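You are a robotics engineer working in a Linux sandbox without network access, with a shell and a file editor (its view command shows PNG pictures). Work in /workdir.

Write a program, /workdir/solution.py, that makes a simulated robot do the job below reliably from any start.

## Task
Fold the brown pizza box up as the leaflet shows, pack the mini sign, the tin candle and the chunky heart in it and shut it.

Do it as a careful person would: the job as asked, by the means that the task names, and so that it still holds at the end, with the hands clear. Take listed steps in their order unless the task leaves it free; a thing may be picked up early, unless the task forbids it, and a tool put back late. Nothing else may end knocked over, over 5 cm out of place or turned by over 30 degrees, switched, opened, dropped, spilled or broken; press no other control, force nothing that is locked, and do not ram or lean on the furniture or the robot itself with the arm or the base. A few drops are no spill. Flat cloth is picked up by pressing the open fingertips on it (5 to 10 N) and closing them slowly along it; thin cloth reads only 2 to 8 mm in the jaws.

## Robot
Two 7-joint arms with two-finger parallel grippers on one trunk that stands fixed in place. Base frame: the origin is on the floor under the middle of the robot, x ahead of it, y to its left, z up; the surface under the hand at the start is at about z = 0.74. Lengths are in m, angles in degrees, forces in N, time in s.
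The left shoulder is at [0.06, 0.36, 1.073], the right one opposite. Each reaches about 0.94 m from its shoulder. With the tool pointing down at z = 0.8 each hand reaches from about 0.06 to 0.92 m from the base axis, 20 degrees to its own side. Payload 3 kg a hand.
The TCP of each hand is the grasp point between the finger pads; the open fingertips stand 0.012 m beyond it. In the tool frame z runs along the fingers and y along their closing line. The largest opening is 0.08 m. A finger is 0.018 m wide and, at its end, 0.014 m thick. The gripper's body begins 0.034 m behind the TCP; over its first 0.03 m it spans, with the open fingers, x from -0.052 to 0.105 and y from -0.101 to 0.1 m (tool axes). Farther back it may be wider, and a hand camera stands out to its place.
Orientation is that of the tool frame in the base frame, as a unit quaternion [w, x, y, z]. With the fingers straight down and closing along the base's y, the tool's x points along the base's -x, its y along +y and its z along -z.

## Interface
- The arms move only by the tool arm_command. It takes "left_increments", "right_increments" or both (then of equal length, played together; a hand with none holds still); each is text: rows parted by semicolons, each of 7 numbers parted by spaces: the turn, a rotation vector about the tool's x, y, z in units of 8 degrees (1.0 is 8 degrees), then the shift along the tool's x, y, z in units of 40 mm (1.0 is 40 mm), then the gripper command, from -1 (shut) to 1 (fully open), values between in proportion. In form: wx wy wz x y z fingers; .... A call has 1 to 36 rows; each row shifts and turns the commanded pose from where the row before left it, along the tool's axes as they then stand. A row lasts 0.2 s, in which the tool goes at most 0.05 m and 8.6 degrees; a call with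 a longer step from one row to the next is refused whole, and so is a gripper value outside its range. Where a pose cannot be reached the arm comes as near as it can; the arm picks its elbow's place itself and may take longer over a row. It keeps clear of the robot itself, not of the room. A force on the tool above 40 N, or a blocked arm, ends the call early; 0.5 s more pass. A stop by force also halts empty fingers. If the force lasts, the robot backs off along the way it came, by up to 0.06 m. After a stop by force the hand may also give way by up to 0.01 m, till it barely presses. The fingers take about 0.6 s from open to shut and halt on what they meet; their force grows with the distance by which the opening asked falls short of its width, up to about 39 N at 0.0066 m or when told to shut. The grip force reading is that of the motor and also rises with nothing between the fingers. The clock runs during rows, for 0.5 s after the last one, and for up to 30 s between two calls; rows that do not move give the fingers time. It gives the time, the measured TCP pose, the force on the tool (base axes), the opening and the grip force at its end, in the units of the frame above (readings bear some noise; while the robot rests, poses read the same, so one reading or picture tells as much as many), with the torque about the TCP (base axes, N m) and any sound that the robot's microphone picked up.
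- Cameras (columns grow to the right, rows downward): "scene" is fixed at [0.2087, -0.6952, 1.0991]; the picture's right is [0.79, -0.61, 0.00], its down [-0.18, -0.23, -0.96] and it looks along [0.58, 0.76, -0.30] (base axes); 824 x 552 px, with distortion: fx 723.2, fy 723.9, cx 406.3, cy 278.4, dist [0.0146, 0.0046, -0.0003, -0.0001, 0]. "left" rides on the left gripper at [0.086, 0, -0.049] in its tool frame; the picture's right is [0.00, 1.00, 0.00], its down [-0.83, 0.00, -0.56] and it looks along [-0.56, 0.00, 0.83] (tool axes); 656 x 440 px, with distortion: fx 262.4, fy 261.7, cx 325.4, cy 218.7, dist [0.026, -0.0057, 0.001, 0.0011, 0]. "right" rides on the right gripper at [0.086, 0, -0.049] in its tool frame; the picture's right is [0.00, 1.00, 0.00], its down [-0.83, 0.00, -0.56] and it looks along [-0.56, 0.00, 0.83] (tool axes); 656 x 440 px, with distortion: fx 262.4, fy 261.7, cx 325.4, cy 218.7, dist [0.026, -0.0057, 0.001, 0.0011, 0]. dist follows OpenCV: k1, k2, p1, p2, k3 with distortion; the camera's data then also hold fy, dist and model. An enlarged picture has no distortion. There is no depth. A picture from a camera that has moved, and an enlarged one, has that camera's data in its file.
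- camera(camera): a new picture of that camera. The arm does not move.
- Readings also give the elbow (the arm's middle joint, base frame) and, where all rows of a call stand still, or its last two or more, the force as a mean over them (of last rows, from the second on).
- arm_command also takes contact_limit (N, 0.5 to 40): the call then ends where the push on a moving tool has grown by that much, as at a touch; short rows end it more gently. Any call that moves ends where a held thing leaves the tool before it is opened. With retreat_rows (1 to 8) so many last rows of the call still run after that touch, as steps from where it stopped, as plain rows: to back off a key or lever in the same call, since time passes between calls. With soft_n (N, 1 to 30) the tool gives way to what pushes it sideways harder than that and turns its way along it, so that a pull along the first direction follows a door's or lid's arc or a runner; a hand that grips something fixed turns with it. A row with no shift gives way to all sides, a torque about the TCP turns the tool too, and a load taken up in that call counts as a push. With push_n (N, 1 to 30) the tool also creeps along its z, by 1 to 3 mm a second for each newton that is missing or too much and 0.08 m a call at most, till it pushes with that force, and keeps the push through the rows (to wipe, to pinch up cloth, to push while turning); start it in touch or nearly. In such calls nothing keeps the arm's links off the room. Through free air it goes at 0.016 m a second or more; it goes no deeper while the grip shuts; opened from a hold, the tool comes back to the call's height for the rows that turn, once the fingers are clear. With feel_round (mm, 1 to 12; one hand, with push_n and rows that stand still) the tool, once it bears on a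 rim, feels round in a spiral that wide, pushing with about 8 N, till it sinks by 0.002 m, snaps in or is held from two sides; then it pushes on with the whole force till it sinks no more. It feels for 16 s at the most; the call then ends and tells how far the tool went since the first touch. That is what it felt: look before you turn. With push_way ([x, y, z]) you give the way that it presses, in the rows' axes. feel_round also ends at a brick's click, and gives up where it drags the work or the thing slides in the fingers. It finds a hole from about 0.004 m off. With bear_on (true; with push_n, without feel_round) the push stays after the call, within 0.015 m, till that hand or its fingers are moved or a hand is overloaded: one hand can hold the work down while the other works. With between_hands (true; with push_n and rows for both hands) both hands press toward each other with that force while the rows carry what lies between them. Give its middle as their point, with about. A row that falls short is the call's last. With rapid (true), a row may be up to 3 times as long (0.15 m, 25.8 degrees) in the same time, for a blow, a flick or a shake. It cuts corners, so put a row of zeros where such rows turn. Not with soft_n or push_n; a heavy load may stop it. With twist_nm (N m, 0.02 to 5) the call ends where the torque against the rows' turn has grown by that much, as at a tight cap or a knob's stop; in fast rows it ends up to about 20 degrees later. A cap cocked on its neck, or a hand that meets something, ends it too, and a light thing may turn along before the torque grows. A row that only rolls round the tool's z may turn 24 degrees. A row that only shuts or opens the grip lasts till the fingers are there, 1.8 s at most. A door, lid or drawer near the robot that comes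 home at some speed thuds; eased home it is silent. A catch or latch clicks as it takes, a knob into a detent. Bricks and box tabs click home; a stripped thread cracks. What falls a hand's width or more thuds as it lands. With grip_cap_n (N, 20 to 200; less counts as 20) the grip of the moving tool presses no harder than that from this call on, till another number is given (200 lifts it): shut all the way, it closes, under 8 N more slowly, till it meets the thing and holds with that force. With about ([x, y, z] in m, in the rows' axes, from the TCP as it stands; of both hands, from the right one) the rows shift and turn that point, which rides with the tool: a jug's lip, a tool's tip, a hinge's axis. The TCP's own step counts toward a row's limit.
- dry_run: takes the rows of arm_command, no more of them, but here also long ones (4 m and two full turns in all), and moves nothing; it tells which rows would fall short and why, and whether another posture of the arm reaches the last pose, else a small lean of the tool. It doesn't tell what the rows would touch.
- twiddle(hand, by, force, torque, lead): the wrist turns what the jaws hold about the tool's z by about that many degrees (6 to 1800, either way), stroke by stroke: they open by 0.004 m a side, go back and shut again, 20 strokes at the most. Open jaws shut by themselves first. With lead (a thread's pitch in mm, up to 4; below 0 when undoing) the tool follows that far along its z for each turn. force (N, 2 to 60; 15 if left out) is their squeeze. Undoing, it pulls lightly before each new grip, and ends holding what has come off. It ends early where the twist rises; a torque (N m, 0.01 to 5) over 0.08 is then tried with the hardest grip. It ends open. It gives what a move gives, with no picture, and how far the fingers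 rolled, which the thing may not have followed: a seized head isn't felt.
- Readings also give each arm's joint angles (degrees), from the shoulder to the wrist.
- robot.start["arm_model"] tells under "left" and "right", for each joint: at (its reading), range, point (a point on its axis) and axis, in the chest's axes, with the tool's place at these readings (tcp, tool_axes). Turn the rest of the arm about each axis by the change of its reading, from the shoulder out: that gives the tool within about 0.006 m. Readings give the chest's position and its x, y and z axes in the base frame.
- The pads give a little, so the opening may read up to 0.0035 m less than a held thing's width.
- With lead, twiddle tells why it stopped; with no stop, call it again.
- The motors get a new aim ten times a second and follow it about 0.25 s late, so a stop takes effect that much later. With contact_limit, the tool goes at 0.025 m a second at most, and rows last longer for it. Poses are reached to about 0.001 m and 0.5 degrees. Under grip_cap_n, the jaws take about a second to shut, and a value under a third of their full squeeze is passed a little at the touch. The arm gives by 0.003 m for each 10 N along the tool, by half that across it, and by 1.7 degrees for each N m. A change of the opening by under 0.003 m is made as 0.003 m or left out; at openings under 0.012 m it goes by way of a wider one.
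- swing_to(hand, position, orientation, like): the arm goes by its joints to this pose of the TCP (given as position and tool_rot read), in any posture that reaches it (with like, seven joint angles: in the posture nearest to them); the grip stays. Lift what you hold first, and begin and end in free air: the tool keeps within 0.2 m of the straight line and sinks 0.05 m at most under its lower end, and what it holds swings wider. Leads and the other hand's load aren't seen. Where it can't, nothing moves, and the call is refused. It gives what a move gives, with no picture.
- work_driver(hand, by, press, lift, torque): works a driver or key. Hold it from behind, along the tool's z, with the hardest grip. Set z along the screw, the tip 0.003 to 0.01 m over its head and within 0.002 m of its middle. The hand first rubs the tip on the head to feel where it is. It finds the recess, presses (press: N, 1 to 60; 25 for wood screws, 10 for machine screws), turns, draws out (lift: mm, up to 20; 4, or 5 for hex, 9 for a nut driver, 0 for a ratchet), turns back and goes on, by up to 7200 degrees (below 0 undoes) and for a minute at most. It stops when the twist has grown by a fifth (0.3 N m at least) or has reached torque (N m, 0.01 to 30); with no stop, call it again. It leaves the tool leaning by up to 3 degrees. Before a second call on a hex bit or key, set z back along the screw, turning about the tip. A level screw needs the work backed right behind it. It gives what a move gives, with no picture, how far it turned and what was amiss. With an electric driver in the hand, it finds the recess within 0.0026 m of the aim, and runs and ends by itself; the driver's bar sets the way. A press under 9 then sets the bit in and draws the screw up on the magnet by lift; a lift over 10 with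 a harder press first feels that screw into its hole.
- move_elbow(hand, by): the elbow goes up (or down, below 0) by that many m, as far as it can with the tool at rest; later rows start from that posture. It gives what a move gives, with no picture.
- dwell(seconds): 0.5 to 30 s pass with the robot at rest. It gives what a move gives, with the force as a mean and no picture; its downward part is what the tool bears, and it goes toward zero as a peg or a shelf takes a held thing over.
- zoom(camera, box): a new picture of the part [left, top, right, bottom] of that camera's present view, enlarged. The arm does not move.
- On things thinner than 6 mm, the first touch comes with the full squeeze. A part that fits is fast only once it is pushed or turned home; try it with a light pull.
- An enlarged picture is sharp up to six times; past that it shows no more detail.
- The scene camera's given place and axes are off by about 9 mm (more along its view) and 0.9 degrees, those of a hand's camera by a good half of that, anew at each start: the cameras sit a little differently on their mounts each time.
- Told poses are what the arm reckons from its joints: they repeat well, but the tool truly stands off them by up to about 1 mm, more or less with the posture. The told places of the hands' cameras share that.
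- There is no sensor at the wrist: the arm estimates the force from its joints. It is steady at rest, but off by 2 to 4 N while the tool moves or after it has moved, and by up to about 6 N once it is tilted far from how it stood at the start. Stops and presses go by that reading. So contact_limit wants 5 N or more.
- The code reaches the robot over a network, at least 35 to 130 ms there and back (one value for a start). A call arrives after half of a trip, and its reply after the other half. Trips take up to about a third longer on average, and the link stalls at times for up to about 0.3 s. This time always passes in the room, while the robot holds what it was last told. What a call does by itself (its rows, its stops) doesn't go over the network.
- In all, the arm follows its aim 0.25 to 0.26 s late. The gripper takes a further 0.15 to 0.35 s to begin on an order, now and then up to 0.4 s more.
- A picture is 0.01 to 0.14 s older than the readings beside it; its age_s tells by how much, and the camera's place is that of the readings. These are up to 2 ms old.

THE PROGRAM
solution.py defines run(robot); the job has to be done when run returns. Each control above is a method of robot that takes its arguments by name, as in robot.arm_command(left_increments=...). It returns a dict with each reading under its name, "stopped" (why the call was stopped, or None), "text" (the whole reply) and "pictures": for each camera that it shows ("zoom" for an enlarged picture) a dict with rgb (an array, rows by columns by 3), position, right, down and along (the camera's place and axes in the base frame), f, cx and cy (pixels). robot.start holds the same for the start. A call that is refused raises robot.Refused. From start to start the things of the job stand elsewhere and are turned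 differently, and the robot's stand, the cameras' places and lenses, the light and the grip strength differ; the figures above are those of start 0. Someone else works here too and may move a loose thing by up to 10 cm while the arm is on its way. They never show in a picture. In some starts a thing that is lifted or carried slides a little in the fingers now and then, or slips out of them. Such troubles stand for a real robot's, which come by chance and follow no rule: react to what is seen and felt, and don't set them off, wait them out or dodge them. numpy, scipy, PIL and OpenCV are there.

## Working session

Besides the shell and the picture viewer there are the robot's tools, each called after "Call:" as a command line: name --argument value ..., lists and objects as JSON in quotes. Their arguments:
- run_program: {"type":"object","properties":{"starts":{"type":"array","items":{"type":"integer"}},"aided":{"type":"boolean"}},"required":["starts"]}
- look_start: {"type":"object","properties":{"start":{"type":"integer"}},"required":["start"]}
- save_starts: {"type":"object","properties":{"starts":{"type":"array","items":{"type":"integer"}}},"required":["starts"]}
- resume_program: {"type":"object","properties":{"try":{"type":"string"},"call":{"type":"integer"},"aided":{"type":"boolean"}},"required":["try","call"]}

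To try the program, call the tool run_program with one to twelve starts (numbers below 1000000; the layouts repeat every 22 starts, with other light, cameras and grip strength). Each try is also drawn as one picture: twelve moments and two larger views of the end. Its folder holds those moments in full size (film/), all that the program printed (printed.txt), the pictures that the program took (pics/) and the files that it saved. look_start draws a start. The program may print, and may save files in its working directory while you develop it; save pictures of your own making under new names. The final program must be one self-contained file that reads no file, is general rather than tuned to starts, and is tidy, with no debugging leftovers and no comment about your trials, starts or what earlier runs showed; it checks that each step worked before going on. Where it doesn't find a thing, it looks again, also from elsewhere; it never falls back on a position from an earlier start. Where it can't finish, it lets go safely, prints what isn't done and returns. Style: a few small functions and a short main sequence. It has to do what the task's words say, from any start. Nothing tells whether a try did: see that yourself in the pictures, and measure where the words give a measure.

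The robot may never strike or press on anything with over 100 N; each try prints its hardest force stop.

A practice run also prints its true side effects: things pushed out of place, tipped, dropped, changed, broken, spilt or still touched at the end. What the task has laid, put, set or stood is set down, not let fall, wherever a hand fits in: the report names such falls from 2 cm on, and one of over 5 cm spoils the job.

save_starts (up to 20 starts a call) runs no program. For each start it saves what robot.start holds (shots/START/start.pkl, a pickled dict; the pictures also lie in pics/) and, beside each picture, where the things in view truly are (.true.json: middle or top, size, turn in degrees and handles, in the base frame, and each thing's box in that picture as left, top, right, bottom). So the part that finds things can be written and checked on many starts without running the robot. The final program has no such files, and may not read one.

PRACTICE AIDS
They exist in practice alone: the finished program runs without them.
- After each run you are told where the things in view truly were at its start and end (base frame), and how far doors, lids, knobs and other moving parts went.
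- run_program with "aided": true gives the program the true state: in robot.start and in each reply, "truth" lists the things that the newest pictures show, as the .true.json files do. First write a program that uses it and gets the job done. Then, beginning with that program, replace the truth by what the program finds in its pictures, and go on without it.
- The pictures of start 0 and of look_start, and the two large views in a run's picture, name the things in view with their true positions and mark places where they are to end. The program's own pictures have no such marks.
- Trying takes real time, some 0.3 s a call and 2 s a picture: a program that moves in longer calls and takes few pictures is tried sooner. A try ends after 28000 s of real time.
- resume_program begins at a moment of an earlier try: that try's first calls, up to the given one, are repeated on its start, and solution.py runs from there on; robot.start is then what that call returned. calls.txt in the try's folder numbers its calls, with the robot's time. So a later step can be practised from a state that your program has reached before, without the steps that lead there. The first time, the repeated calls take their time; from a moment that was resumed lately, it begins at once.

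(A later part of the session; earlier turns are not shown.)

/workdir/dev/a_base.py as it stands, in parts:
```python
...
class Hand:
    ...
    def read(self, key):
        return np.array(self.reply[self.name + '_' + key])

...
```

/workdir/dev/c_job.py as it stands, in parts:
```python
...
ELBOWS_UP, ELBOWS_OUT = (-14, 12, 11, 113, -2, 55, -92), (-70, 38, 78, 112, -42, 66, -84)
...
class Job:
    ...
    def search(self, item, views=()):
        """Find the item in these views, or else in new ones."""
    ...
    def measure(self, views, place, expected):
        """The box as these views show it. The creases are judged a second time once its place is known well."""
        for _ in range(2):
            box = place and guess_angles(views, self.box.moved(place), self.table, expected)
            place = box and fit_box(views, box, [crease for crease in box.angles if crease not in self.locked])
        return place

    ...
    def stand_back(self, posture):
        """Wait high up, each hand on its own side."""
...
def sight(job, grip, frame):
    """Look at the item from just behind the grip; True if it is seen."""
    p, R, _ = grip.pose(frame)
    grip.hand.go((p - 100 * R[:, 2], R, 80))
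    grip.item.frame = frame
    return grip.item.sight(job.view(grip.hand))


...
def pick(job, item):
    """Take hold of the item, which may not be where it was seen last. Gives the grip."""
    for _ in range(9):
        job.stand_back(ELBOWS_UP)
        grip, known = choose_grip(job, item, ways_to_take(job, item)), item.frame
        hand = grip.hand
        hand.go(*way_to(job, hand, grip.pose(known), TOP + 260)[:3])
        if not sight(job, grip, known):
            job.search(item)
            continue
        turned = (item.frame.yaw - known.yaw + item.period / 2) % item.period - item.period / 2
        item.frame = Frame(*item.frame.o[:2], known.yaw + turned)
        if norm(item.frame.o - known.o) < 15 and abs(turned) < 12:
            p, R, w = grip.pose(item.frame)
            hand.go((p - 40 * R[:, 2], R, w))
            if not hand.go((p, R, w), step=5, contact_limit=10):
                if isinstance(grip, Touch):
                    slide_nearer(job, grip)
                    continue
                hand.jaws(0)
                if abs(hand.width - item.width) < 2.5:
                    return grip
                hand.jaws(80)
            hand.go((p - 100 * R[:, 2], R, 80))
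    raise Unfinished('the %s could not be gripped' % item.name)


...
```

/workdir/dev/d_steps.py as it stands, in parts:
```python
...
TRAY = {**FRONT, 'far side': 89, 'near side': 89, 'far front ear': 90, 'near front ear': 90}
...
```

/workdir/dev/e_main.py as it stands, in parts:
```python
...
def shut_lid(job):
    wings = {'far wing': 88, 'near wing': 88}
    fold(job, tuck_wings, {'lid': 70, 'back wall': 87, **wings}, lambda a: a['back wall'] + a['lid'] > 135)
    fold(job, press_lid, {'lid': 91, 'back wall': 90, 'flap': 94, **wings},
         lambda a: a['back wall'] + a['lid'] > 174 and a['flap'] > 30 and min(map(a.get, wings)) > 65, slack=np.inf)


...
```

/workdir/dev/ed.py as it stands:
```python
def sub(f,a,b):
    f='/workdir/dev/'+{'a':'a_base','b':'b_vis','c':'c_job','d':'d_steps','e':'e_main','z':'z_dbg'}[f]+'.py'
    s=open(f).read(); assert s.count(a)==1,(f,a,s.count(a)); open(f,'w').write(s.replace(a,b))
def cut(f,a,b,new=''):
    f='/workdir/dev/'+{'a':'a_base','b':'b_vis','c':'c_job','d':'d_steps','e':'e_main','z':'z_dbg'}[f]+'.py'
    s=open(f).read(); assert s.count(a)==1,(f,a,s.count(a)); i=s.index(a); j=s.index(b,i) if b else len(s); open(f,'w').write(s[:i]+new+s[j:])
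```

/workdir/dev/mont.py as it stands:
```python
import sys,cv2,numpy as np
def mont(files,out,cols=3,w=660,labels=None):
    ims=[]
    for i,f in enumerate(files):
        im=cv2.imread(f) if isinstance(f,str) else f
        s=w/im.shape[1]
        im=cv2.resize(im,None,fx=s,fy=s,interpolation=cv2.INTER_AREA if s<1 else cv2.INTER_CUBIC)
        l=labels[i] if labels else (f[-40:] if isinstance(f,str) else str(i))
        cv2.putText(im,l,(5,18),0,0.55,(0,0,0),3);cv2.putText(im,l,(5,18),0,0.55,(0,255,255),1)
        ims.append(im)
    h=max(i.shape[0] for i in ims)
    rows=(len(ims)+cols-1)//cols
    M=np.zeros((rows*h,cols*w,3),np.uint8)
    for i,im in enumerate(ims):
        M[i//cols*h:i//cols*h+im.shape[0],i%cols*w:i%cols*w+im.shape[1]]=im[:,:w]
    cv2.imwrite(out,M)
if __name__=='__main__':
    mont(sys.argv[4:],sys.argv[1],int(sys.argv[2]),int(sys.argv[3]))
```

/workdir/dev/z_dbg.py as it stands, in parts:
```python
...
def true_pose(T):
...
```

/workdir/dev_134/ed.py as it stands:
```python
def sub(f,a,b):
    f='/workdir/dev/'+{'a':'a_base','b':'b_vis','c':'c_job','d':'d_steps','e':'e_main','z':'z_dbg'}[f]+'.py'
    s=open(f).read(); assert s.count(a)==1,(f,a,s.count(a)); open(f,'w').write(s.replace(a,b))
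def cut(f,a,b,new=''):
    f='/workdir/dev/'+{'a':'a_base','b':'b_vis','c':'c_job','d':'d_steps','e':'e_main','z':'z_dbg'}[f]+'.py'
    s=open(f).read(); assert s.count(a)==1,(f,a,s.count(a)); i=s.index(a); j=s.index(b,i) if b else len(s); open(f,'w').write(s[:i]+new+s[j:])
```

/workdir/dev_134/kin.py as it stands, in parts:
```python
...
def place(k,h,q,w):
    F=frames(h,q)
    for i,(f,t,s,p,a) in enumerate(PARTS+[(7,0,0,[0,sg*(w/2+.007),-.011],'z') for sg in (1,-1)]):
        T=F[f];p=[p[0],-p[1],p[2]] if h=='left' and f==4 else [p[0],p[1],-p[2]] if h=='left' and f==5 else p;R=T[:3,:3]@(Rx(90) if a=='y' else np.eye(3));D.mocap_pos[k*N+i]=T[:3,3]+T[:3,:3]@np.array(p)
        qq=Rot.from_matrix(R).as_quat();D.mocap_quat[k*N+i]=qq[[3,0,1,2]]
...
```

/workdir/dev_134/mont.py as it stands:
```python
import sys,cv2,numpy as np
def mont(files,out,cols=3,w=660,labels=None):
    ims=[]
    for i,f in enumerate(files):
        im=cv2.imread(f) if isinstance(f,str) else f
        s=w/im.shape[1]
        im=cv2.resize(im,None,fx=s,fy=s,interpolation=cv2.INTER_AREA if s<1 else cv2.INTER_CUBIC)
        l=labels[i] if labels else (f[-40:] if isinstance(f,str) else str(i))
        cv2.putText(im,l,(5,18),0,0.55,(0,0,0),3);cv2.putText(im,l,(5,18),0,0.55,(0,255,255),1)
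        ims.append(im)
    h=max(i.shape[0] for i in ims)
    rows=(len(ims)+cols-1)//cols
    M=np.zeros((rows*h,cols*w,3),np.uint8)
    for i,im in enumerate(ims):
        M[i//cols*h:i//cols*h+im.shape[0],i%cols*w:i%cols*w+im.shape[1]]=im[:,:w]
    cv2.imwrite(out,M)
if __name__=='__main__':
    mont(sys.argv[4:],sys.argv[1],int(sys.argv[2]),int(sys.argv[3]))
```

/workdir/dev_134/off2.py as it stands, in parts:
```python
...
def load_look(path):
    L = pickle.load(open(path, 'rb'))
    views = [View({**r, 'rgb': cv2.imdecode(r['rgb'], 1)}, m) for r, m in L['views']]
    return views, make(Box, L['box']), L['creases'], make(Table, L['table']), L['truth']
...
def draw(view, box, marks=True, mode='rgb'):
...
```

View /tmp/m.jpg

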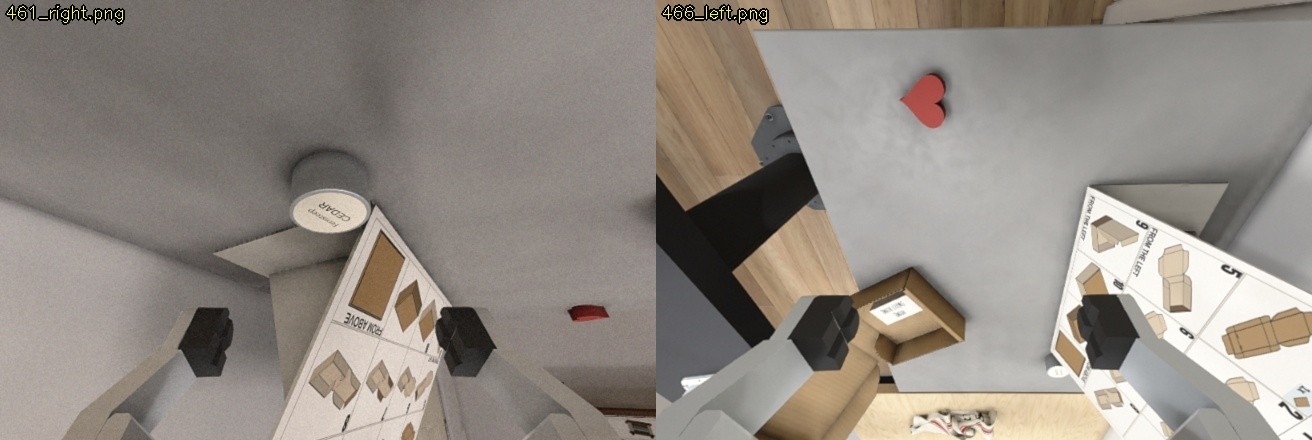

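```bash
cd /workdir; python3 - <<'E'
exec(open('/workdir/dev/ed.py').read())
sub('c', """    for _ in range(9):
        job.stand_back(ELBOWS_UP)""", """    confirmed = False
    for _ in range(9):
        job.stand_back(ELBOWS_UP)""")
sub('c', """        if not sight(job, grip, known):
            job.search(item)
            continue
""", """        # Against the leaflet, an item may not stand out from close by. It is then enough to find it twice in one place.
        if not (sight(job, grip, known) or confirmed):
            job.search(item)
            confirmed = norm(item.frame.o - known.o) < 8
            continue
        confirmed = False
""")
E
cat > /tmp/t.py <<'E'
exec(open('/workdir/dev/off2.py').read())
class J: measure = _measure
exp = {'lid': 91, 'back wall': 90, 'flap': 94, 'far wing': 88, 'near wing': 88}
ims=[]
for f in ('161_start29', '132_start20'):
    fs = sorted(glob.glob('/workdir/runs/%s/look_*.pkl' % f), key=lambda f: int(re.findall(r'look_(\d+)', f)[0]))
    views, box, creases, table, T = load_look(fs[-1])
    j = J(); j.box, j.table, j.locked = box, table, TRAY
    b = j.measure(views, box, exp); print(b.angles, b.o, true_pose(T))
    ims += [draw(v, b) for v in views]
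mont(ims, '/tmp/m.jpg', 2, 700)
E
python3 /tmp/t.py
```

```text
{'far side': 89, 'far front ear': 90, 'far back ear': np.float64(90.37102130197466), 'near side': 89, 'near front ear': 90, 'near back ear': np.float64(90.8873646127895), 'wall top': 90, 'front wall': 89.3, 'inner wall': 89.3, 'far wing': np.float64(100.0), 'near wing': np.float64(88.26732981814627), 'flap': np.float64(34.04203996279737), 'back wall': np.float64(95.44743307386646), 'lid': np.float64(93.74894099677995)} [629.2  44.7 740. ] [631.3  45.  -60.5]
{'far side': 89, 'far front ear': 90, 'far back ear': np.float64(85.1890171877906), 'near side': 89, 'near front ear': 90, 'near back ear': np.float64(90.78469114499181), 'wall top': 90, 'front wall': 89.3, 'inner wall': 89.3, 'far wing': np.float64(88.0), 'near wing': np.float64(88.0), 'flap': np.float64(50.26050590336918), 'back wall': np.float64(91.1535080228966), 'lid': np.float64(87.53037996243111)} [646.8  49.9 740. ] [648.6  50.4 -59.3]
```

View /tmp/m.jpg

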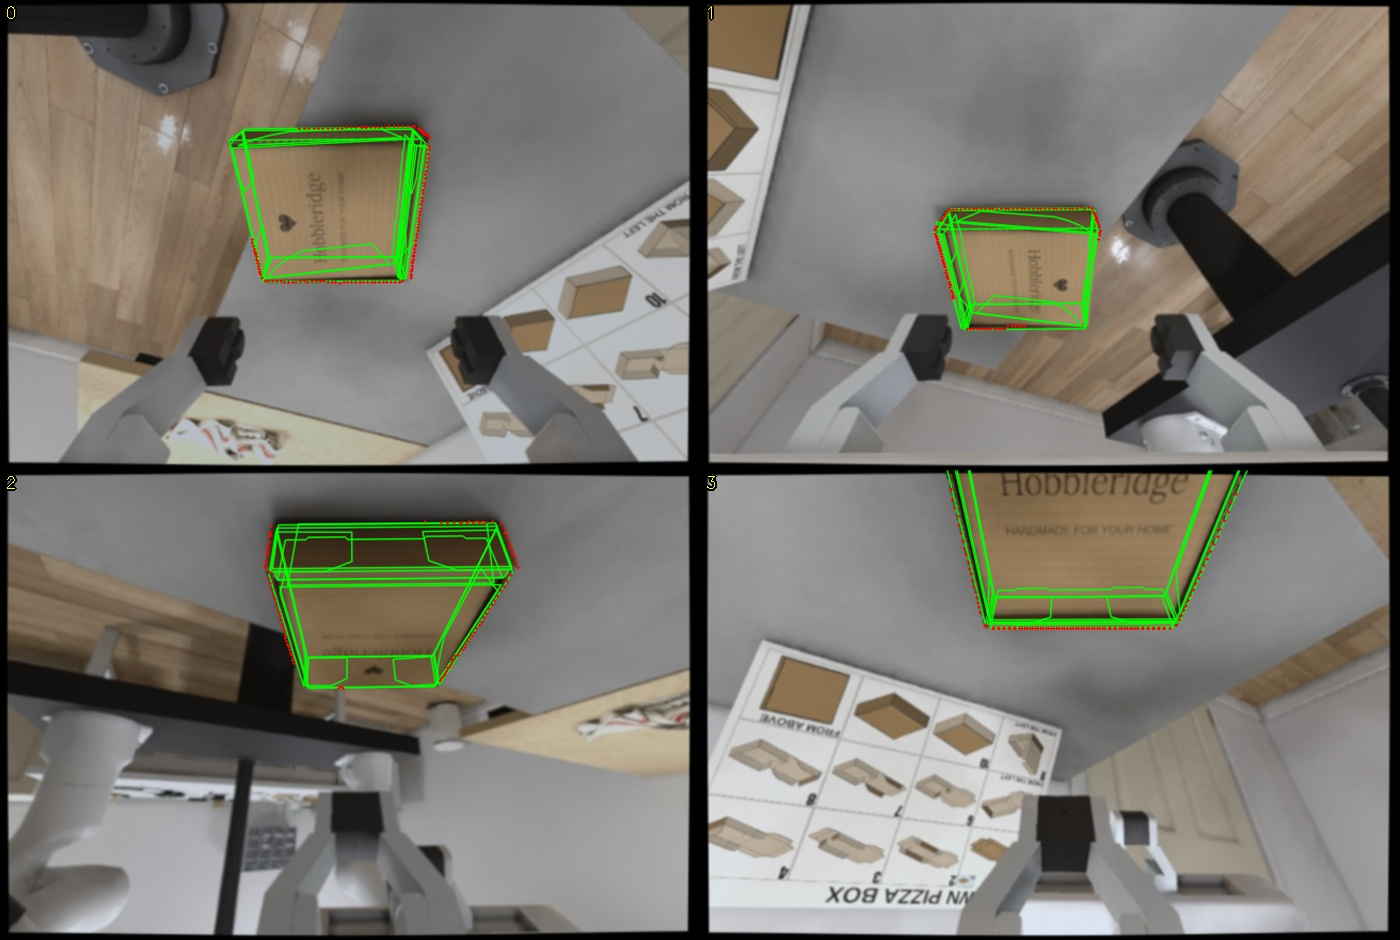

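```bash
cd /workdir; python3 - <<'E'
exec(open('/workdir/dev/ed.py').read())
sub('e', "a['flap'] > 30", "a['flap'] > 12")
E
sh dev/build dbg; mkdir -p dev_161; cp dev/[a-ez]_*.py dev_161/
```

```text
(no output)
```

Call:
run_program --starts '[32,34,38,39,44,46,47,48,49,51]' --aided true

```text
start 32: the program ran to its end; ended at 934 s after 417 calls; force stops 0; side effects: none; picture: runs/162_start32/film.png
truly, at the start (base frame, m): brown pizza box middle [0.617, 0.045, 0.741], turned -158.0 degrees; mini sign middle [0.566, -0.315, 0.751], turned 147.0 degrees; brown pizza box inside top [0.617, 0.044, 0.743], turned -158.0 degrees; tin candle middle [0.848, -0.297, 0.756], turned -69.0 degrees; chunky heart middle [0.566, 0.319, 0.75], turned -93.0 degrees; brown pizza box left front ear middle [0.675, 0.195, 0.741], turned to -0.0 degrees (shut 90.0, open 0.0); brown pizza box inner wall middle [0.553, 0.203, 0.741], turned to 0.0 degrees (shut 90.0, open 0.0); brown pizza box wall top middle [0.563, 0.178, 0.741], turned to -0.0 degrees (shut 90.0, open 0.0); brown pizza box front wall middle [0.573, 0.153, 0.741], turned to -0.0 degrees (shut 90.0, open 0.0); brown pizza box right lid wing middle [0.609, -0.205, 0.741], turned to 0.0 degrees (shut 90.0, open 0.0); brown pizza box left side middle [0.719, 0.086, 0.741], turned to 0.0 degrees (shut 90.0, open 0.0); brown pizza box right back ear middle [0.557, -0.103, 0.741], turned to 0.0 degrees (shut 90.0, open 0.0); brown pizza box right front ear middle [0.47, 0.113, 0.741], turned to -0.0 degrees (shut 90.0, open 0.0); brown pizza box lid middle [0.701, -0.165, 0.741], turned to 0.0 degrees (shut 90.0, open 0.0); brown pizza box lid flap middle [0.74, -0.263, 0.741], turned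 to 0.0 degrees (shut 90.0, open 0.0); brown pizza box back wall middle [0.66, -0.062, 0.741], turned to -0.0 degrees (shut 90.0, open 0.0)
truly, at the end (base frame, m): brown pizza box middle [0.535, -0.03, 0.741], turned 121.0 degrees; brown pizza box inside top [0.534, -0.03, 0.743], turned 121.0 degrees; brown pizza box lid middle [0.531, -0.032, 0.786], turned to 91.7 degrees (shut 90.0, open 0.0); brown pizza box wall top middle [0.611, 0.017, 0.79], turned to 84.1 degrees (shut 90.0, open 0.0); brown pizza box right lid wing middle [0.49, 0.04, 0.767], turned to 87.7 degrees (shut 90.0, open 0.0); brown pizza box right side middle [0.49, 0.044, 0.766], turned to 89.4 degrees (shut 90.0, open 0.0); brown pizza box left lid wing middle [0.577, -0.101, 0.767], turned to 87.7 degrees (shut 90.0, open 0.0); brown pizza box left side middle [0.58, -0.104, 0.766], turned to 89.4 degrees (shut 90.0, open 0.0); brown pizza box inner wall middle [0.608, 0.015, 0.767], turned to 95.0 degrees (shut 90.0, open 0.0); brown pizza box lid flap middle [0.603, 0.012, 0.763], turned to 94.9 degrees (shut 90.0, open 0.0); brown pizza box front wall middle [0.614, 0.018, 0.766], turned to 89.4 degrees (shut 90.0, open 0.0); brown pizza box right back ear middle [0.429, -0.025, 0.766], turned to 90.0 degrees (shut 90.0, open 0.0); brown pizza box back wall middle [0.457, -0.077, 0.766], turned to 90.5 degrees (shut 90.0, open 0.0); tea towel middle [0.608, -0.557, 0.757], its own corners [[0.734, -0.555, 0.742], [0.639, -0.547, 0.741], [0.485, -0.625, 0.741], [0.557, -0.515, 0.755]], 19% lying open; box leaflet middle [0.94, 0.038, 0.873], turned -90.0 degrees
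truly, parts that move: brown pizza box left front ear turns from 90 (shut) to 0 (open) degrees: -0 at the start, -76.2 to 97.8 on the way, 89.6 at the end; brown pizza box inner wall turns from 90 (shut) to 0 (open) degrees: 0 at the start, 0 to 117.7 on the way, 95 at the end; brown pizza box wall top turns from 90 (shut) to 0 (open) degrees: -0 at the start, -0 to 88.4 on the way, 84.1 at the end; brown pizza box front wall turns from 90 (shut) to 0 (open) degrees: -0 at the start, -0.2 to 91.4 on the way, 89.4 at the end; brown pizza box right lid wing turns from 90 (shut) to 0 (open) degrees: 0 at the start, 0 to 96 on the way, 87.7 at the end; brown pizza box left side turns from 90 (shut) to 0 (open) degrees: 0 at the start, 0 to 160.3 on the way, 89.4 at the end; brown pizza box right back ear turns from 90 (shut) to 0 (open) degrees: 0 at the start, -74.6 to 90 on the way, 90 at the end; brown pizza box right front ear turns from 90 (shut) to 0 (open) degrees: -0 at the start, -74.6 to 99.6 on the way, 89.6 at the end

start 34: the program ran to its end; ended at 901 s after 389 calls; force stops 0; side effects: none; picture: runs/162_start34/film.png
truly, at the start (base frame, m): brown pizza box middle [0.659, -0.011, 0.741], turned -162.0 degrees; mini sign middle [0.594, -0.384, 0.751], turned 166.0 degrees; brown pizza box inside top [0.659, -0.013, 0.743], turned -162.0 degrees; tin candle middle [0.584, -0.283, 0.756], turned 114.0 degrees; chunky heart middle [0.773, 0.315, 0.75], turned 115.0 degrees; brown pizza box inner wall middle [0.607, 0.151, 0.741], turned to 0.0 degrees (shut 90.0, open 0.0); brown pizza box wall top middle [0.615, 0.125, 0.741], turned to -0.0 degrees (shut 90.0, open 0.0); brown pizza box front wall middle [0.623,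 0.099, 0.741], turned to -0.0 degrees (shut 90.0, open 0.0); brown pizza box left front ear middle [0.728, 0.134, 0.741], turned to -0.0 degrees (shut 90.0, open 0.0); brown pizza box right front ear middle [0.518, 0.067, 0.741], turned to -0.0 degrees (shut 90.0, open 0.0); brown pizza box right lid wing middle [0.632, -0.261, 0.741], turned to 0.0 degrees (shut 90.0, open 0.0); brown pizza box right back ear middle [0.588, -0.155, 0.741], turned to 0.0 degrees (shut 90.0, open 0.0); brown pizza box lid middle [0.727, -0.227, 0.741], turned to 0.0 degrees (shut 90.0, open 0.0); brown pizza box left side middle [0.764, 0.022, 0.741], turned to 0.0 degrees (shut 90.0, open 0.0); brown pizza box lid flap middle [0.759, -0.328, 0.741], turned to 0.0 degrees (shut 90.0, open 0.0); brown pizza box back wall middle [0.694, -0.122, 0.741], turned to -0.0 degrees (shut 90.0, open 0.0)
truly, at the end (base frame, m): brown pizza box middle [0.583, 0.007, 0.741], turned 121.0 degrees; brown pizza box inside top [0.581, 0.006, 0.743], turned 121.0 degrees; brown pizza box lid middle [0.579, 0.004, 0.786], turned to 91.7 degrees (shut 90.0, open 0.0); brown pizza box wall top middle [0.659, 0.053, 0.79], turned to 83.6 degrees (shut 90.0, open 0.0); brown pizza box right lid wing middle [0.538, 0.077, 0.767], turned to 87.7 degrees (shut 90.0, open 0.0); brown pizza box right side middle [0.538, 0.081, 0.766], turned to 89.4 degrees (shut 90.0, open 0.0); brown pizza box inner wall middle [0.655, 0.051, 0.767], turned to 95.5 degrees (shut 90.0, open 0.0); brown pizza box left lid wing middle [0.624, -0.065, 0.767], turned to 87.7 degrees (shut 90.0, open 0.0); brown pizza box left side middle [0.628, -0.067, 0.766], turned to 89.4 degrees (shut 90.0, open 0.0); brown pizza box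 lid flap middle [0.651, 0.048, 0.763], turned to 94.4 degrees (shut 90.0, open 0.0); brown pizza box front wall middle [0.661, 0.054, 0.766], turned to 89.4 degrees (shut 90.0, open 0.0); brown pizza box right back ear middle [0.476, 0.012, 0.766], turned to 90.0 degrees (shut 90.0, open 0.0); brown pizza box back wall middle [0.505, -0.04, 0.766], turned to 90.5 degrees (shut 90.0, open 0.0); box leaflet middle [0.988, -0.123, 0.873], turned -89.0 degrees
truly, parts that move: brown pizza box inner wall turns from 90 (shut) to 0 (open) degrees: 0 at the start, 0 to 119.7 on the way, 95.5 at the end; brown pizza box wall top turns from 90 (shut) to 0 (open) degrees: -0 at the start, -0 to 89.1 on the way, 83.6 at the end; brown pizza box front wall turns from 90 (shut) to 0 (open) degrees: -0 at the start, -0 to 91.8 on the way, 89.4 at the end; brown pizza box left front ear turns from 90 (shut) to 0 (open) degrees: -0 at the start, -75.5 to 101.9 on the way, 89.6 at the end; brown pizza box right front ear turns from 90 (shut) to 0 (open) degrees: -0 at the start, -74 to 99.5 on the way, 89.6 at the end; brown pizza box right lid wing turns from 90 (shut) to 0 (open) degrees: 0 at the start, 0 to 95.7 on the way, 87.7 at the end; brown pizza box right back ear turns from 90 (shut) to 0 (open) degrees: 0 at the start, -73.9 to 90 on the way, 90 at the end; brown pizza box lid turns from 90 (shut) to 0 (open) degrees: 0 at the start, -1.3 to 91.7 on the way, 91.7 at the end

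start 38: the program ran to its end; ended at 871 s after 385 calls; force stops 0; side effects: none; picture: runs/162_start38/film.png
truly, at the start (base frame, m): brown pizza box middle [0.625, 0.067, 0.741], turned -176.0 degrees; mini sign middle [0.512, -0.321, 0.751], turned 81.0 degrees; brown pizza box inside top [0.625, 0.066, 0.743], turned -176.0 degrees; tin candle middle [0.848, -0.257, 0.756], turned 54.0 degrees; chunky heart middle [0.729, 0.365, 0.75], turned 143.0 degrees; brown pizza box inner wall middle [0.614, 0.237, 0.741], turned to 0.0 degrees (shut 90.0, open 0.0); brown pizza box wall top middle [0.615, 0.21, 0.741], turned to -0.0 degrees (shut 90.0, open 0.0); brown pizza box front wall middle [0.617, 0.183, 0.741], turned to -0.0 degrees (shut 90.0, open 0.0); brown pizza box right lid wing middle [0.54, -0.168, 0.741], turned to 0.0 degrees (shut 90.0, open 0.0); brown pizza box right front ear middle [0.507, 0.177, 0.741], turned to -0.0 degrees (shut 90.0, open 0.0); brown pizza box left front ear middle [0.727, 0.192, 0.741], turned to -0.0 degrees (shut 90.0, open 0.0); brown pizza box lid middle [0.64, -0.159, 0.741], turned to 0.0 degrees (shut 90.0, open 0.0); brown pizza box right back ear middle [0.522, -0.055, 0.741], turned to 0.0 degrees (shut 90.0, open 0.0); brown pizza box lid flap middle [0.647, -0.264, 0.741], turned to 0.0 degrees (shut 90.0, open 0.0); brown pizza box back wall middle [0.633, -0.048, 0.741], turned to -0.0 degrees (shut 90.0, open 0.0); brown pizza box right side middle [0.515, 0.06, 0.741], turned to 0.0 degrees (shut 90.0, open 0.0)
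truly, at the end (base frame, m): brown pizza box middle [0.533, -0.028, 0.741], turned 120.0 degrees; brown pizza box inside top [0.531, -0.029, 0.743], turned 120.0 degrees; brown pizza box lid middle [0.529, -0.03, 0.786], turned to 91.7 degrees (shut 90.0, open 0.0); brown pizza box wall top middle [0.609, 0.017, 0.79], turned to 85.6 degrees (shut 90.0, open 0.0); brown pizza box right lid wing middle [0.489, 0.043, 0.767], turned to 87.7 degrees (shut 90.0, open 0.0); brown pizza box right side middle [0.489, 0.047, 0.766], turned to 89.4 degrees (shut 90.0, open 0.0); brown pizza box left lid wing middle [0.572, -0.1, 0.767], turned to 87.7 degrees (shut 90.0, open 0.0); brown pizza box left side middle [0.576, -0.103, 0.766], turned to 89.4 degrees (shut 90.0, open 0.0); brown pizza box inner wall middle [0.606, 0.015, 0.766], turned to 93.5 degrees (shut 90.0, open 0.0); brown pizza box lid flap middle [0.601, 0.012, 0.763], turned to 94.4 degrees (shut 90.0, open 0.0); brown pizza box front wall middle [0.612, 0.018, 0.766], turned to 89.4 degrees (shut 90.0, open 0.0); brown pizza box right back ear middle [0.426, -0.02, 0.766], turned to 90.0 degrees (shut 90.0, open 0.0); brown pizza box back wall middle [0.454, -0.074, 0.766], turned to 90.5 degrees (shut 90.0, open 0.0); tea towel middle [0.608, -0.557, 0.757], its own corners [[0.734, -0.555, 0.742], [0.639, -0.547, 0.741], [0.485, -0.625, 0.741], [0.557, -0.515, 0.755]], 19% lying open
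truly, parts that move: brown pizza box inner wall turns from 90 (shut) to 0 (open) degrees: 0 at the start, 0 to 112.6 on the way, 93.5 at the end; brown pizza box wall top turns from 90 (shut) to 0 (open) degrees: -0 at the start, -0 to 89.1 on the way, 85.6 at the end; brown pizza box front wall turns from 90 (shut) to 0 (open) degrees: -0 at the start, -0 to 91.3 on the way, 89.4 at the end; brown pizza box right lid wing turns from 90 (shut) to 0 (open) degrees: 0 at the start, 0 to 95.5 on the way, 87.7 at the end; brown pizza box right front ear turns from 90 (shut) to 0 (open) degrees: -0 at the start, -76.2 to 99.8 on the way, 89.6 at the end; brown pizza box left front ear turns from 90 (shut) to 0 (open) degrees: -0 at the start, -75.7 to 97.5 on the way, 89.6 at the end; brown pizza box lid turns from 90 (shut) to 0 (open) degrees: 0 at the start, -1.2 to 91.7 on the way, 91.7 at the end; brown pizza box right back ear turns from 90 (shut) to 0 (open) degrees: 0 at the start, -76.2 to 90 on the way, 90 at the end

start 39: the program ran to its end; ended at 946 s after 419 calls; force stops 0; side effects: none; picture: runs/162_start39/film.png
truly, at the start (base frame, m): brown pizza box middle [0.687, -0.059, 0.741], turned -162.0 degrees; mini sign middle [0.563, -0.312, 0.751], turned -73.0 degrees; brown pizza box inside top [0.688, -0.061, 0.743], turned -162.0 degrees; tin candle middle [0.874, -0.439, 0.756], turned 0.0 degrees; chunky heart middle [0.64, 0.24, 0.75], turned 173.0 degrees; brown pizza box right lid wing middle [0.663, -0.309, 0.741], turned to 0.0 degrees (shut 90.0, open 0.0); brown pizza box right back ear middle [0.618, -0.203, 0.741], turned to 0.0 degrees (shut 90.0, open 0.0); brown pizza box inner wall middle [0.634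, 0.102, 0.741], turned to 0.0 degrees (shut 90.0, open 0.0); brown pizza box wall top middle [0.642, 0.077, 0.741], turned to -0.0 degrees (shut 90.0, open 0.0); brown pizza box front wall middle [0.651, 0.051, 0.741], turned to -0.0 degrees (shut 90.0, open 0.0); brown pizza box left front ear middle [0.755, 0.087, 0.741], turned to -0.0 degrees (shut 90.0, open 0.0); brown pizza box right front ear middle [0.545, 0.018, 0.741], turned to -0.0 degrees (shut 90.0, open 0.0); brown pizza box right side middle [0.582, -0.094, 0.741], turned to 0.0 degrees (shut 90.0, open 0.0); brown pizza box lid middle [0.758, -0.274, 0.741], turned to 0.0 degrees (shut 90.0, open 0.0); brown pizza box left side middle [0.792, -0.025, 0.741], turned to 0.0 degrees (shut 90.0, open 0.0); brown pizza box back wall middle [0.723, -0.169, 0.741], turned to -0.0 degrees (shut 90.0, open 0.0)
truly, at the end (base frame, m): brown pizza box middle [0.584, 0.009, 0.741], turned 121.0 degrees; brown pizza box lid middle [0.581, 0.006, 0.786], turned to 91.7 degrees (shut 90.0, open 0.0); brown pizza box wall top middle [0.66, 0.055, 0.79], turned to 87.5 degrees (shut 90.0, open 0.0); brown pizza box right lid wing middle [0.539, 0.078, 0.767], turned to 87.7 degrees (shut 90.0, open 0.0); brown pizza box right side middle [0.539, 0.083, 0.766], turned to 89.4 degrees (shut 90.0, open 0.0); brown pizza box left lid wing middle [0.626, -0.063, 0.767], turned to 87.7 degrees (shut 90.0, open 0.0); brown pizza box left side middle [0.63, -0.065, 0.766], turned to 89.4 degrees (shut 90.0, open 0.0); brown pizza box inner wall middle [0.657, 0.053, 0.766], turned to 91.6 degrees (shut 90.0, open 0.0); brown pizza box lid flap middle [0.652, 0.05, 0.763], turned to 94.1 degrees (shut 90.0, open 0.0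); brown pizza box front wall middle [0.663, 0.057, 0.766], turned to 89.4 degrees (shut 90.0, open 0.0); brown pizza box back wall middle [0.506, -0.039, 0.766], turned to 90.5 degrees (shut 90.0, open 0.0); box leaflet middle [0.974, -0.017, 0.873], turned -92.0 degrees
truly, parts that move: brown pizza box right lid wing turns from 90 (shut) to 0 (open) degrees: 0 at the start, 0 to 94.1 on the way, 87.7 at the end; brown pizza box right back ear turns from 90 (shut) to 0 (open) degrees: 0 at the start, -75.9 to 90 on the way, 90 at the end; brown pizza box inner wall turns from 90 (shut) to 0 (open) degrees: 0 at the start, 0 to 110 on the way, 91.6 at the end; brown pizza box wall top turns from 90 (shut) to 0 (open) degrees: -0 at the start, -0 to 90.5 on the way, 87.5 at the end; brown pizza box front wall turns from 90 (shut) to 0 (open) degrees: -0 at the start, -0 to 91.2 on the way, 89.4 at the end; brown pizza box left front ear turns from 90 (shut) to 0 (open) degrees: -0 at the start, -76 to 96.7 on the way, 89.6 at the end; brown pizza box right front ear turns from 90 (shut) to 0 (open) degrees: -0 at the start, -75.9 to 99.9 on the way, 89.6 at the end; brown pizza box right side turns from 90 (shut) to 0 (open) degrees: 0 at the start, 0 to 160.2 on the way, 89.4 at the end

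start 44: the program ran to its end; ended at 924 s after 390 calls; force stops 0; side effects: none; picture: runs/162_start44/film.png
truly, at the start (base frame, m): brown pizza box middle [0.717, 0.069, 0.741], turned 166.0 degrees; mini sign middle [0.622, -0.329, 0.751], turned 2.0 degrees; brown pizza box inside top [0.717, 0.068, 0.743], turned 166.0 degrees; tin candle middle [0.753, -0.321, 0.756], turned -12.0 degrees; chunky heart middle [0.87, 0.33, 0.75], turned -91.0 degrees; brown pizza box right lid wing middle [0.563, -0.128, 0.741], turned to 0.0 degrees (shut 90.0, open 0.0); brown pizza box lid flap middle [0.635, -0.252, 0.741], turned to 0.0 degrees (shut 90.0, open 0.0); brown pizza box lid middle [0.661, -0.15, 0.741], turned to 0.0 degrees (shut 90.0, open 0.0); brown pizza box right back ear middle [0.582, -0.015, 0.741], turned to 0.0 degrees (shut 90.0, open 0.0); brown pizza box right front ear middle [0.639, 0.211, 0.741], turned to -0.0 degrees (shut 90.0, open 0.0); brown pizza box back wall middle [0.688, -0.043, 0.741], turned to -0.0 degrees (shut 90.0, open 0.0); brown pizza box right side middle [0.61, 0.097, 0.741], turned to 0.0 degrees (shut 90.0, open 0.0); brown pizza box left lid wing middle [0.758, -0.178, 0.741], turned to 0.0 degrees (shut 90.0, open 0.0); brown pizza box front wall middle [0.746, 0.182, 0.741], turned to -0.0 degrees (shut 90.0, open 0.0); brown pizza box wall top middle [0.753, 0.208, 0.741], turned to -0.0 degrees (shut 90.0, open 0.0); brown pizza box inner wall middle [0.76, 0.234, 0.741], turned to 0.0 degrees (shut 90.0, open 0.0)
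truly, at the end (base frame, m): brown pizza box middle [0.635, 0.046, 0.741], turned 120.0 degrees; brown pizza box inside top [0.633, 0.045, 0.743], turned 120.0 degrees; brown pizza box lid middle [0.631, 0.044, 0.786], turned to 91.7 degrees (shut 90.0, open 0.0); brown pizza box wall top middle [0.711, 0.09, 0.79], turned to 82.8 degrees (shut 90.0, open 0.0); brown pizza box right lid wing middle [0.592, 0.116, 0.767], turned to 87.7 degrees (shut 90.0, open 0.0); brown pizza box right side middle [0.591, 0.121, 0.766], turned to 89.4 degrees (shut 90.0, open 0.0); brown pizza box right front ear middle [0.682, 0.14, 0.766], turned to 89.6 degrees (shut 90.0, open 0.0); brown pizza box left lid wing middle [0.674, -0.027, 0.767], turned to 87.7 degrees (shut 90.0, open 0.0); brown pizza box left side middle [0.678, -0.029, 0.766], turned to 89.4 degrees (shut 90.0, open 0.0); brown pizza box inner wall middle [0.708, 0.088, 0.767], turned to 96.3 degrees (shut 90.0, open 0.0); brown pizza box lid flap middle [0.704, 0.086, 0.763], turned to 94.4 degrees (shut 90.0, open 0.0); brown pizza box front wall middle [0.714, 0.092, 0.766], turned to 89.4 degrees (shut 90.0, open 0.0); brown pizza box right back ear middle [0.529, 0.053, 0.766], turned to 90.0 degrees (shut 90.0, open 0.0); brown pizza box back wall middle [0.556, 0.0, 0.766], turned to 90.5 degrees (shut 90.0, open 0.0); box leaflet middle [1.033, -0.099, 0.873], turned -101.0 degrees
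truly, parts that move: brown pizza box right lid wing turns from 90 (shut) to 0 (open) degrees: 0 at the start, -0.7 to 93.6 on the way, 87.7 at the end; brown pizza box lid flap turns from 90 (shut) to 0 (open) degrees: 0 at the start, 0 to 172 on the way, 94.4 at the end; brown pizza box lid turns from 90 (shut) to 0 (open) degrees: 0 at the start, -1.4 to 91.7 on the way, 91.7 at the end; brown pizza box right back ear turns from 90 (shut) to 0 (open) degrees: 0 at the start, -73.4 to 90 on the way, 90 at the end; brown pizza box right front ear turns from 90 (shut) to 0 (open) degrees: -0 at the start, -73.5 to 99.4 on the way, 89.6 at the end; brown pizza box back wall turns from 90 (shut) to 0 (open) degrees: -0 at the start, -1 to 90.5 on the way, 90.5 at the end; brown pizza box right side turns from 90 (shut) to 0 (open) degrees: 0 at the start, 0 to 159.5 on the way, 89.4 at the end; brown pizza box left lid wing turns from 90 (shut) to 0 (open) degrees: 0 at the start, 0 to 104.2 on the way, 87.7 at the end

start 46: the program ran to its end; ended at 938 s after 403 calls; force stops 0; side effects: none; picture: runs/162_start46/film.png
truly, at the start (base frame, m): brown pizza box middle [0.71, 0.164, 0.741], turned 165.0 degrees; mini sign middle [0.58, -0.241, 0.751], turned -24.0 degrees; brown pizza box inside top [0.709, 0.162, 0.743], turned 165.0 degrees; tin candle middle [0.815, -0.269, 0.756], turned 53.0 degrees; chunky heart middle [0.875, 0.364, 0.75], turned 29.0 degrees; brown pizza box lid flap middle [0.625, -0.158, 0.741], turned to 0.0 degrees (shut 90.0, open 0.0); brown pizza box right side middle [0.603, 0.192, 0.741], turned to 0.0 degrees (shut 90.0, open 0.0); brown pizza box right front ear middle [0.633, 0.305, 0.741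], turned to -0.0 degrees (shut 90.0, open 0.0); brown pizza box front wall middle [0.739, 0.276, 0.741], turned to -0.0 degrees (shut 90.0, open 0.0); brown pizza box wall top middle [0.746, 0.302, 0.741], turned to -0.0 degrees (shut 90.0, open 0.0); brown pizza box lid middle [0.652, -0.055, 0.741], turned to 0.0 degrees (shut 90.0, open 0.0); brown pizza box inner wall middle [0.753, 0.328, 0.741], turned to 0.0 degrees (shut 90.0, open 0.0); brown pizza box right back ear middle [0.574, 0.08, 0.741], turned to 0.0 degrees (shut 90.0, open 0.0); brown pizza box left lid wing middle [0.749, -0.084, 0.741], turned to 0.0 degrees (shut 90.0, open 0.0); brown pizza box right lid wing middle [0.554, -0.033, 0.741], turned to 0.0 degrees (shut 90.0, open 0.0); brown pizza box back wall middle [0.68, 0.052, 0.741], turned to -0.0 degrees (shut 90.0, open 0.0)
truly, at the end (base frame, m): brown pizza box middle [0.587, 0.008, 0.741], turned 121.0 degrees; brown pizza box inside top [0.586, 0.008, 0.743], turned 121.0 degrees; brown pizza box lid middle [0.583, 0.006, 0.786], turned to 91.7 degrees (shut 90.0, open 0.0); brown pizza box wall top middle [0.663, 0.055, 0.79], turned to 84.9 degrees (shut 90.0, open 0.0); brown pizza box right lid wing middle [0.542, 0.078, 0.767], turned to 87.7 degrees (shut 90.0, open 0.0); brown pizza box right side middle [0.542, 0.082, 0.766], turned to 89.4 degrees (shut 90.0, open 0.0); brown pizza box left lid wing middle [0.628, -0.063, 0.767], turned to 87.8 degrees (shut 90.0, open 0.0); brown pizza box left side middle [0.632, -0.066, 0.766], turned to 89.4 degrees (shut 90.0, open 0.0); brown pizza box inner wall middle [0.659, 0.053, 0.766], turned to 94.2 degrees (shut 90.0, open 0.0); brown pizza box lid flap middle [0.655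, 0.05, 0.763], turned to 94.0 degrees (shut 90.0, open 0.0); brown pizza box front wall middle [0.665, 0.056, 0.766], turned to 89.4 degrees (shut 90.0, open 0.0); brown pizza box right back ear middle [0.481, 0.013, 0.766], turned to 90.0 degrees (shut 90.0, open 0.0); brown pizza box back wall middle [0.509, -0.039, 0.766], turned to 90.5 degrees (shut 90.0, open 0.0); box leaflet middle [0.989, -0.049, 0.873], turned -93.0 degrees; tea towel middle [0.658, -0.507, 0.757], its own corners [[0.784, -0.505, 0.742], [0.689, -0.497, 0.741], [0.535, -0.575, 0.741], [0.607, -0.465, 0.755]], 19% lying open
truly, parts that move: brown pizza box lid flap turns from 90 (shut) to 0 (open) degrees: 0 at the start, 0 to 172 on the way, 94 at the end; brown pizza box right side turns from 90 (shut) to 0 (open) degrees: 0 at the start, 0 to 159.5 on the way, 89.4 at the end; brown pizza box right front ear turns from 90 (shut) to 0 (open) degrees: -0 at the start, -73.5 to 99.9 on the way, 89.6 at the end; brown pizza box front wall turns from 90 (shut) to 0 (open) degrees: -0 at the start, -0 to 92 on the way, 89.4 at the end; brown pizza box wall top turns from 90 (shut) to 0 (open) degrees: -0 at the start, -0 to 88.8 on the way, 84.9 at the end; brown pizza box lid turns from 90 (shut) to 0 (open) degrees: 0 at the start, -1 to 91.7 on the way, 91.7 at the end; brown pizza box inner wall turns from 90 (shut) to 0 (open) degrees: 0 at the start, 0 to 116 on the way, 94.2 at the end; brown pizza box right back ear turns from 90 (shut) to 0 (open) degrees: 0 at the start, -73.4 to 90 on the way, 90 at the end

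start 47: the program ran to its end; ended at 890 s after 394 calls; force stops 0; side effects: none; picture: runs/162_start47/film.png
truly, at the start (base frame, m): brown pizza box middle [0.686, 0.124, 0.741], turned -177.0 degrees; mini sign middle [0.883, -0.27, 0.751], turned 90.0 degrees; brown pizza box inside top [0.686, 0.123, 0.743], turned -177.0 degrees; tin candle middle [0.52, -0.265, 0.756], turned -45.0 degrees; chunky heart middle [0.555, 0.321, 0.75], turned -93.0 degrees; brown pizza box right front ear middle [0.569, 0.235, 0.741], turned to -0.0 degrees (shut 90.0, open 0.0); brown pizza box right side middle [0.575, 0.118, 0.741], turned to 0.0 degrees (shut 90.0, open 0.0); brown pizza box right lid wing middle [0.598, -0.111, 0.741], turned to 0.0 degrees (shut 90.0, open 0.0); brown pizza box front wall middle [0.679, 0.24, 0.741], turned to -0.0 degrees (shut 90.0, open 0.0); brown pizza box wall top middle [0.677, 0.267, 0.741], turned to -0.0 degrees (shut 90.0, open 0.0); brown pizza box inner wall middle [0.676, 0.294, 0.741], turned to 0.0 degrees (shut 90.0, open 0.0); brown pizza box lid flap middle [0.705, -0.207, 0.741], turned to 0.0 degrees (shut 90.0, open 0.0); brown pizza box lid middle [0.699, -0.102, 0.741], turned to 0.0 degrees (shut 90.0, open 0.0); brown pizza box right back ear middle [0.582, 0.003, 0.741], turned to 0.0 degrees (shut 90.0, open 0.0); brown pizza box left front ear middle [0.789, 0.248, 0.741], turned to -0.0 degrees (shut 90.0, open 0.0); brown pizza box back wall middle [0.692, 0.009, 0.741], turned to -0.0 degrees (shut 90.0, open 0.0)
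truly, at the end (base frame, m): brown pizza box middle [0.534, -0.029, 0.741], turned 120.0 degrees; brown pizza box inside top [0.533, -0.03, 0.743], turned 120.0 degrees; brown pizza box lid middle [0.53, -0.032, 0.786], turned to 91.7 degrees (shut 90.0, open 0.0); brown pizza box wall top middle [0.611, 0.015, 0.79], turned to 86.2 degrees (shut 90.0, open 0.0); brown pizza box right lid wing middle [0.491, 0.041, 0.767], turned to 87.7 degrees (shut 90.0, open 0.0); brown pizza box right side middle [0.491, 0.046, 0.766], turned to 89.4 degrees (shut 90.0, open 0.0); brown pizza box right front ear middle [0.582, 0.065, 0.766], turned to 89.6 degrees (shut 90.0, open 0.0); brown pizza box left lid wing middle [0.574, -0.102, 0.767], turned to 87.7 degrees (shut 90.0, open 0.0); brown pizza box left side middle [0.578, -0.105, 0.766], turned to 89.4 degrees (shut 90.0, open 0.0); brown pizza box inner wall middle [0.608, 0.013, 0.766], turned to 93.0 degrees (shut 90.0, open 0.0); brown pizza box lid flap middle [0.603, 0.01, 0.763], turned to 94.2 degrees (shut 90.0, open 0.0); brown pizza box front wall middle [0.614, 0.016, 0.766], turned to 89.4 degrees (shut 90.0, open 0.0); brown pizza box right back ear middle [0.428, -0.022, 0.766], turned to 90.0 degrees (shut 90.0, open 0.0); brown pizza box back wall middle [0.455, -0.075, 0.766], turned to 90.5 degrees (shut 90.0, open 0.0); tea towel middle [0.608, -0.557, 0.757], its own corners [[0.734, -0.555, 0.742], [0.639, -0.547, 0.741], [0.485, -0.625, 0.741], [0.557, -0.515, 0.755]], 19% lying open; box leaflet middle [0.939, 0.03, 0.873], turned -85.0 degrees
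truly, parts that move: brown pizza box right front ear turns from 90 (shut) to 0 (open) degrees: -0 at the start, -75.3 to 99.8 on the way, 89.6 at the end; brown pizza box right side turns from 90 (shut) to 0 (open) degrees: 0 at the start, 0 to 160 on the way, 89.4 at the end; brown pizza box right lid wing turns from 90 (shut) to 0 (open) degrees: 0 at the start, 0 to 97.6 on the way, 87.7 at the end; brown pizza box front wall turns from 90 (shut) to 0 (open) degrees: -0 at the start, -0 to 91.3 on the way, 89.4 at the end; brown pizza box wall top turns from 90 (shut) to 0 (open) degrees: -0 at the start, -0 to 89.5 on the way, 86.2 at the end; brown pizza box inner wall turns from 90 (shut) to 0 (open) degrees: 0 at the start, 0 to 112.6 on the way, 93 at the end; brown pizza box lid flap turns from 90 (shut) to 0 (open) degrees: 0 at the start, 0 to 172 on the way, 94.2 at the end; brown pizza box lid turns from 90 (shut) to 0 (open) degrees: 0 at the start, -1.1 to 91.7 on the way, 91.7 at the end

start 48: the program ran to its end; ended at 857 s after 368 calls; force stops 0; side effects: none; picture: runs/162_start48/film.png
truly, at the start (base frame, m): brown pizza box middle [0.723, -0.142, 0.741], turned -175.0 degrees; mini sign middle [0.576, -0.48, 0.751], turned -153.0 degrees; brown pizza box inside top [0.723, -0.144, 0.743], turned -175.0 degrees; tin candle middle [0.553, -0.352, 0.756], turned 82.0 degrees; chunky heart middle [0.829, 0.226, 0.75], turned -1.0 degrees; brown pizza box inner wall middle [0.709, 0.027, 0.741], turned to 0.0 degrees (shut 90.0, open 0.0); brown pizza box wall top middle [0.711, 0.0, 0.741], turned to -0.0 degrees (shut 90.0, open 0.0); brown pizza box front wall middle [0.713, -0.027, 0.741], turned to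 -0.0 degrees (shut 90.0, open 0.0); brown pizza box right front ear middle [0.603, -0.034, 0.741], turned to -0.0 degrees (shut 90.0, open 0.0); brown pizza box left front ear middle [0.823, -0.016, 0.741], turned to -0.0 degrees (shut 90.0, open 0.0); brown pizza box right back ear middle [0.622, -0.266, 0.741], turned to 0.0 degrees (shut 90.0, open 0.0); brown pizza box right lid wing middle [0.641, -0.379, 0.741], turned to 0.0 degrees (shut 90.0, open 0.0); brown pizza box right side middle [0.613, -0.151, 0.741], turned to 0.0 degrees (shut 90.0, open 0.0); brown pizza box left side middle [0.833, -0.133, 0.741], turned to 0.0 degrees (shut 90.0, open 0.0); brown pizza box back wall middle [0.732, -0.258, 0.741], turned to -0.0 degrees (shut 90.0, open 0.0)
truly, at the end (base frame, m): brown pizza box middle [0.587, 0.008, 0.741], turned 121.0 degrees; brown pizza box inside top [0.586, 0.007, 0.743], turned 121.0 degrees; brown pizza box lid middle [0.583, 0.006, 0.786], turned to 91.8 degrees (shut 90.0, open 0.0); brown pizza box wall top middle [0.663, 0.054, 0.79], turned to 87.0 degrees (shut 90.0, open 0.0); brown pizza box right lid wing middle [0.543, 0.078, 0.767], turned to 87.7 degrees (shut 90.0, open 0.0); brown pizza box right side middle [0.542, 0.082, 0.766], turned to 89.4 degrees (shut 90.0, open 0.0); brown pizza box left lid wing middle [0.628, -0.064, 0.767], turned to 87.8 degrees (shut 90.0, open 0.0); brown pizza box left side middle [0.632, -0.066, 0.766], turned to 89.4 degrees (shut 90.0, open 0.0); brown pizza box inner wall middle [0.66, 0.052, 0.766], turned to 92.1 degrees (shut 90.0, open 0.0); brown pizza box lid flap middle [0.655, 0.049, 0.763], turned to 94.5 degrees (shut 90.0, open 0.0); brown pizza box front wall middle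 [0.666, 0.056, 0.766], turned to 89.4 degrees (shut 90.0, open 0.0); brown pizza box right back ear middle [0.481, 0.014, 0.766], turned to 90.0 degrees (shut 90.0, open 0.0); brown pizza box back wall middle [0.509, -0.039, 0.766], turned to 90.5 degrees (shut 90.0, open 0.0); box leaflet middle [0.964, -0.154, 0.873], turned -88.0 degrees
truly, parts that move: brown pizza box inner wall turns from 90 (shut) to 0 (open) degrees: 0 at the start, 0 to 107.6 on the way, 92.1 at the end; brown pizza box wall top turns from 90 (shut) to 0 (open) degrees: -0 at the start, -0 to 89.9 on the way, 87 at the end; brown pizza box front wall turns from 90 (shut) to 0 (open) degrees: -0 at the start, -0 to 91.3 on the way, 89.4 at the end; brown pizza box right front ear turns from 90 (shut) to 0 (open) degrees: -0 at the start, -75.8 to 99.9 on the way, 89.6 at the end; brown pizza box left front ear turns from 90 (shut) to 0 (open) degrees: -0 at the start, -76.1 to 97.2 on the way, 89.6 at the end; brown pizza box right back ear turns from 90 (shut) to 0 (open) degrees: 0 at the start, -75.7 to 90 on the way, 90 at the end; brown pizza box right lid wing turns from 90 (shut) to 0 (open) degrees: 0 at the start, 0 to 94.8 on the way, 87.7 at the end; brown pizza box right side turns from 90 (shut) to 0 (open) degrees: 0 at the start, -0.2 to 160.2 on the way, 89.4 at the end

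start 49: the program ran to its end; ended at 924 s after 395 calls; force stops 0; side effects: none; picture: runs/162_start49/film.png
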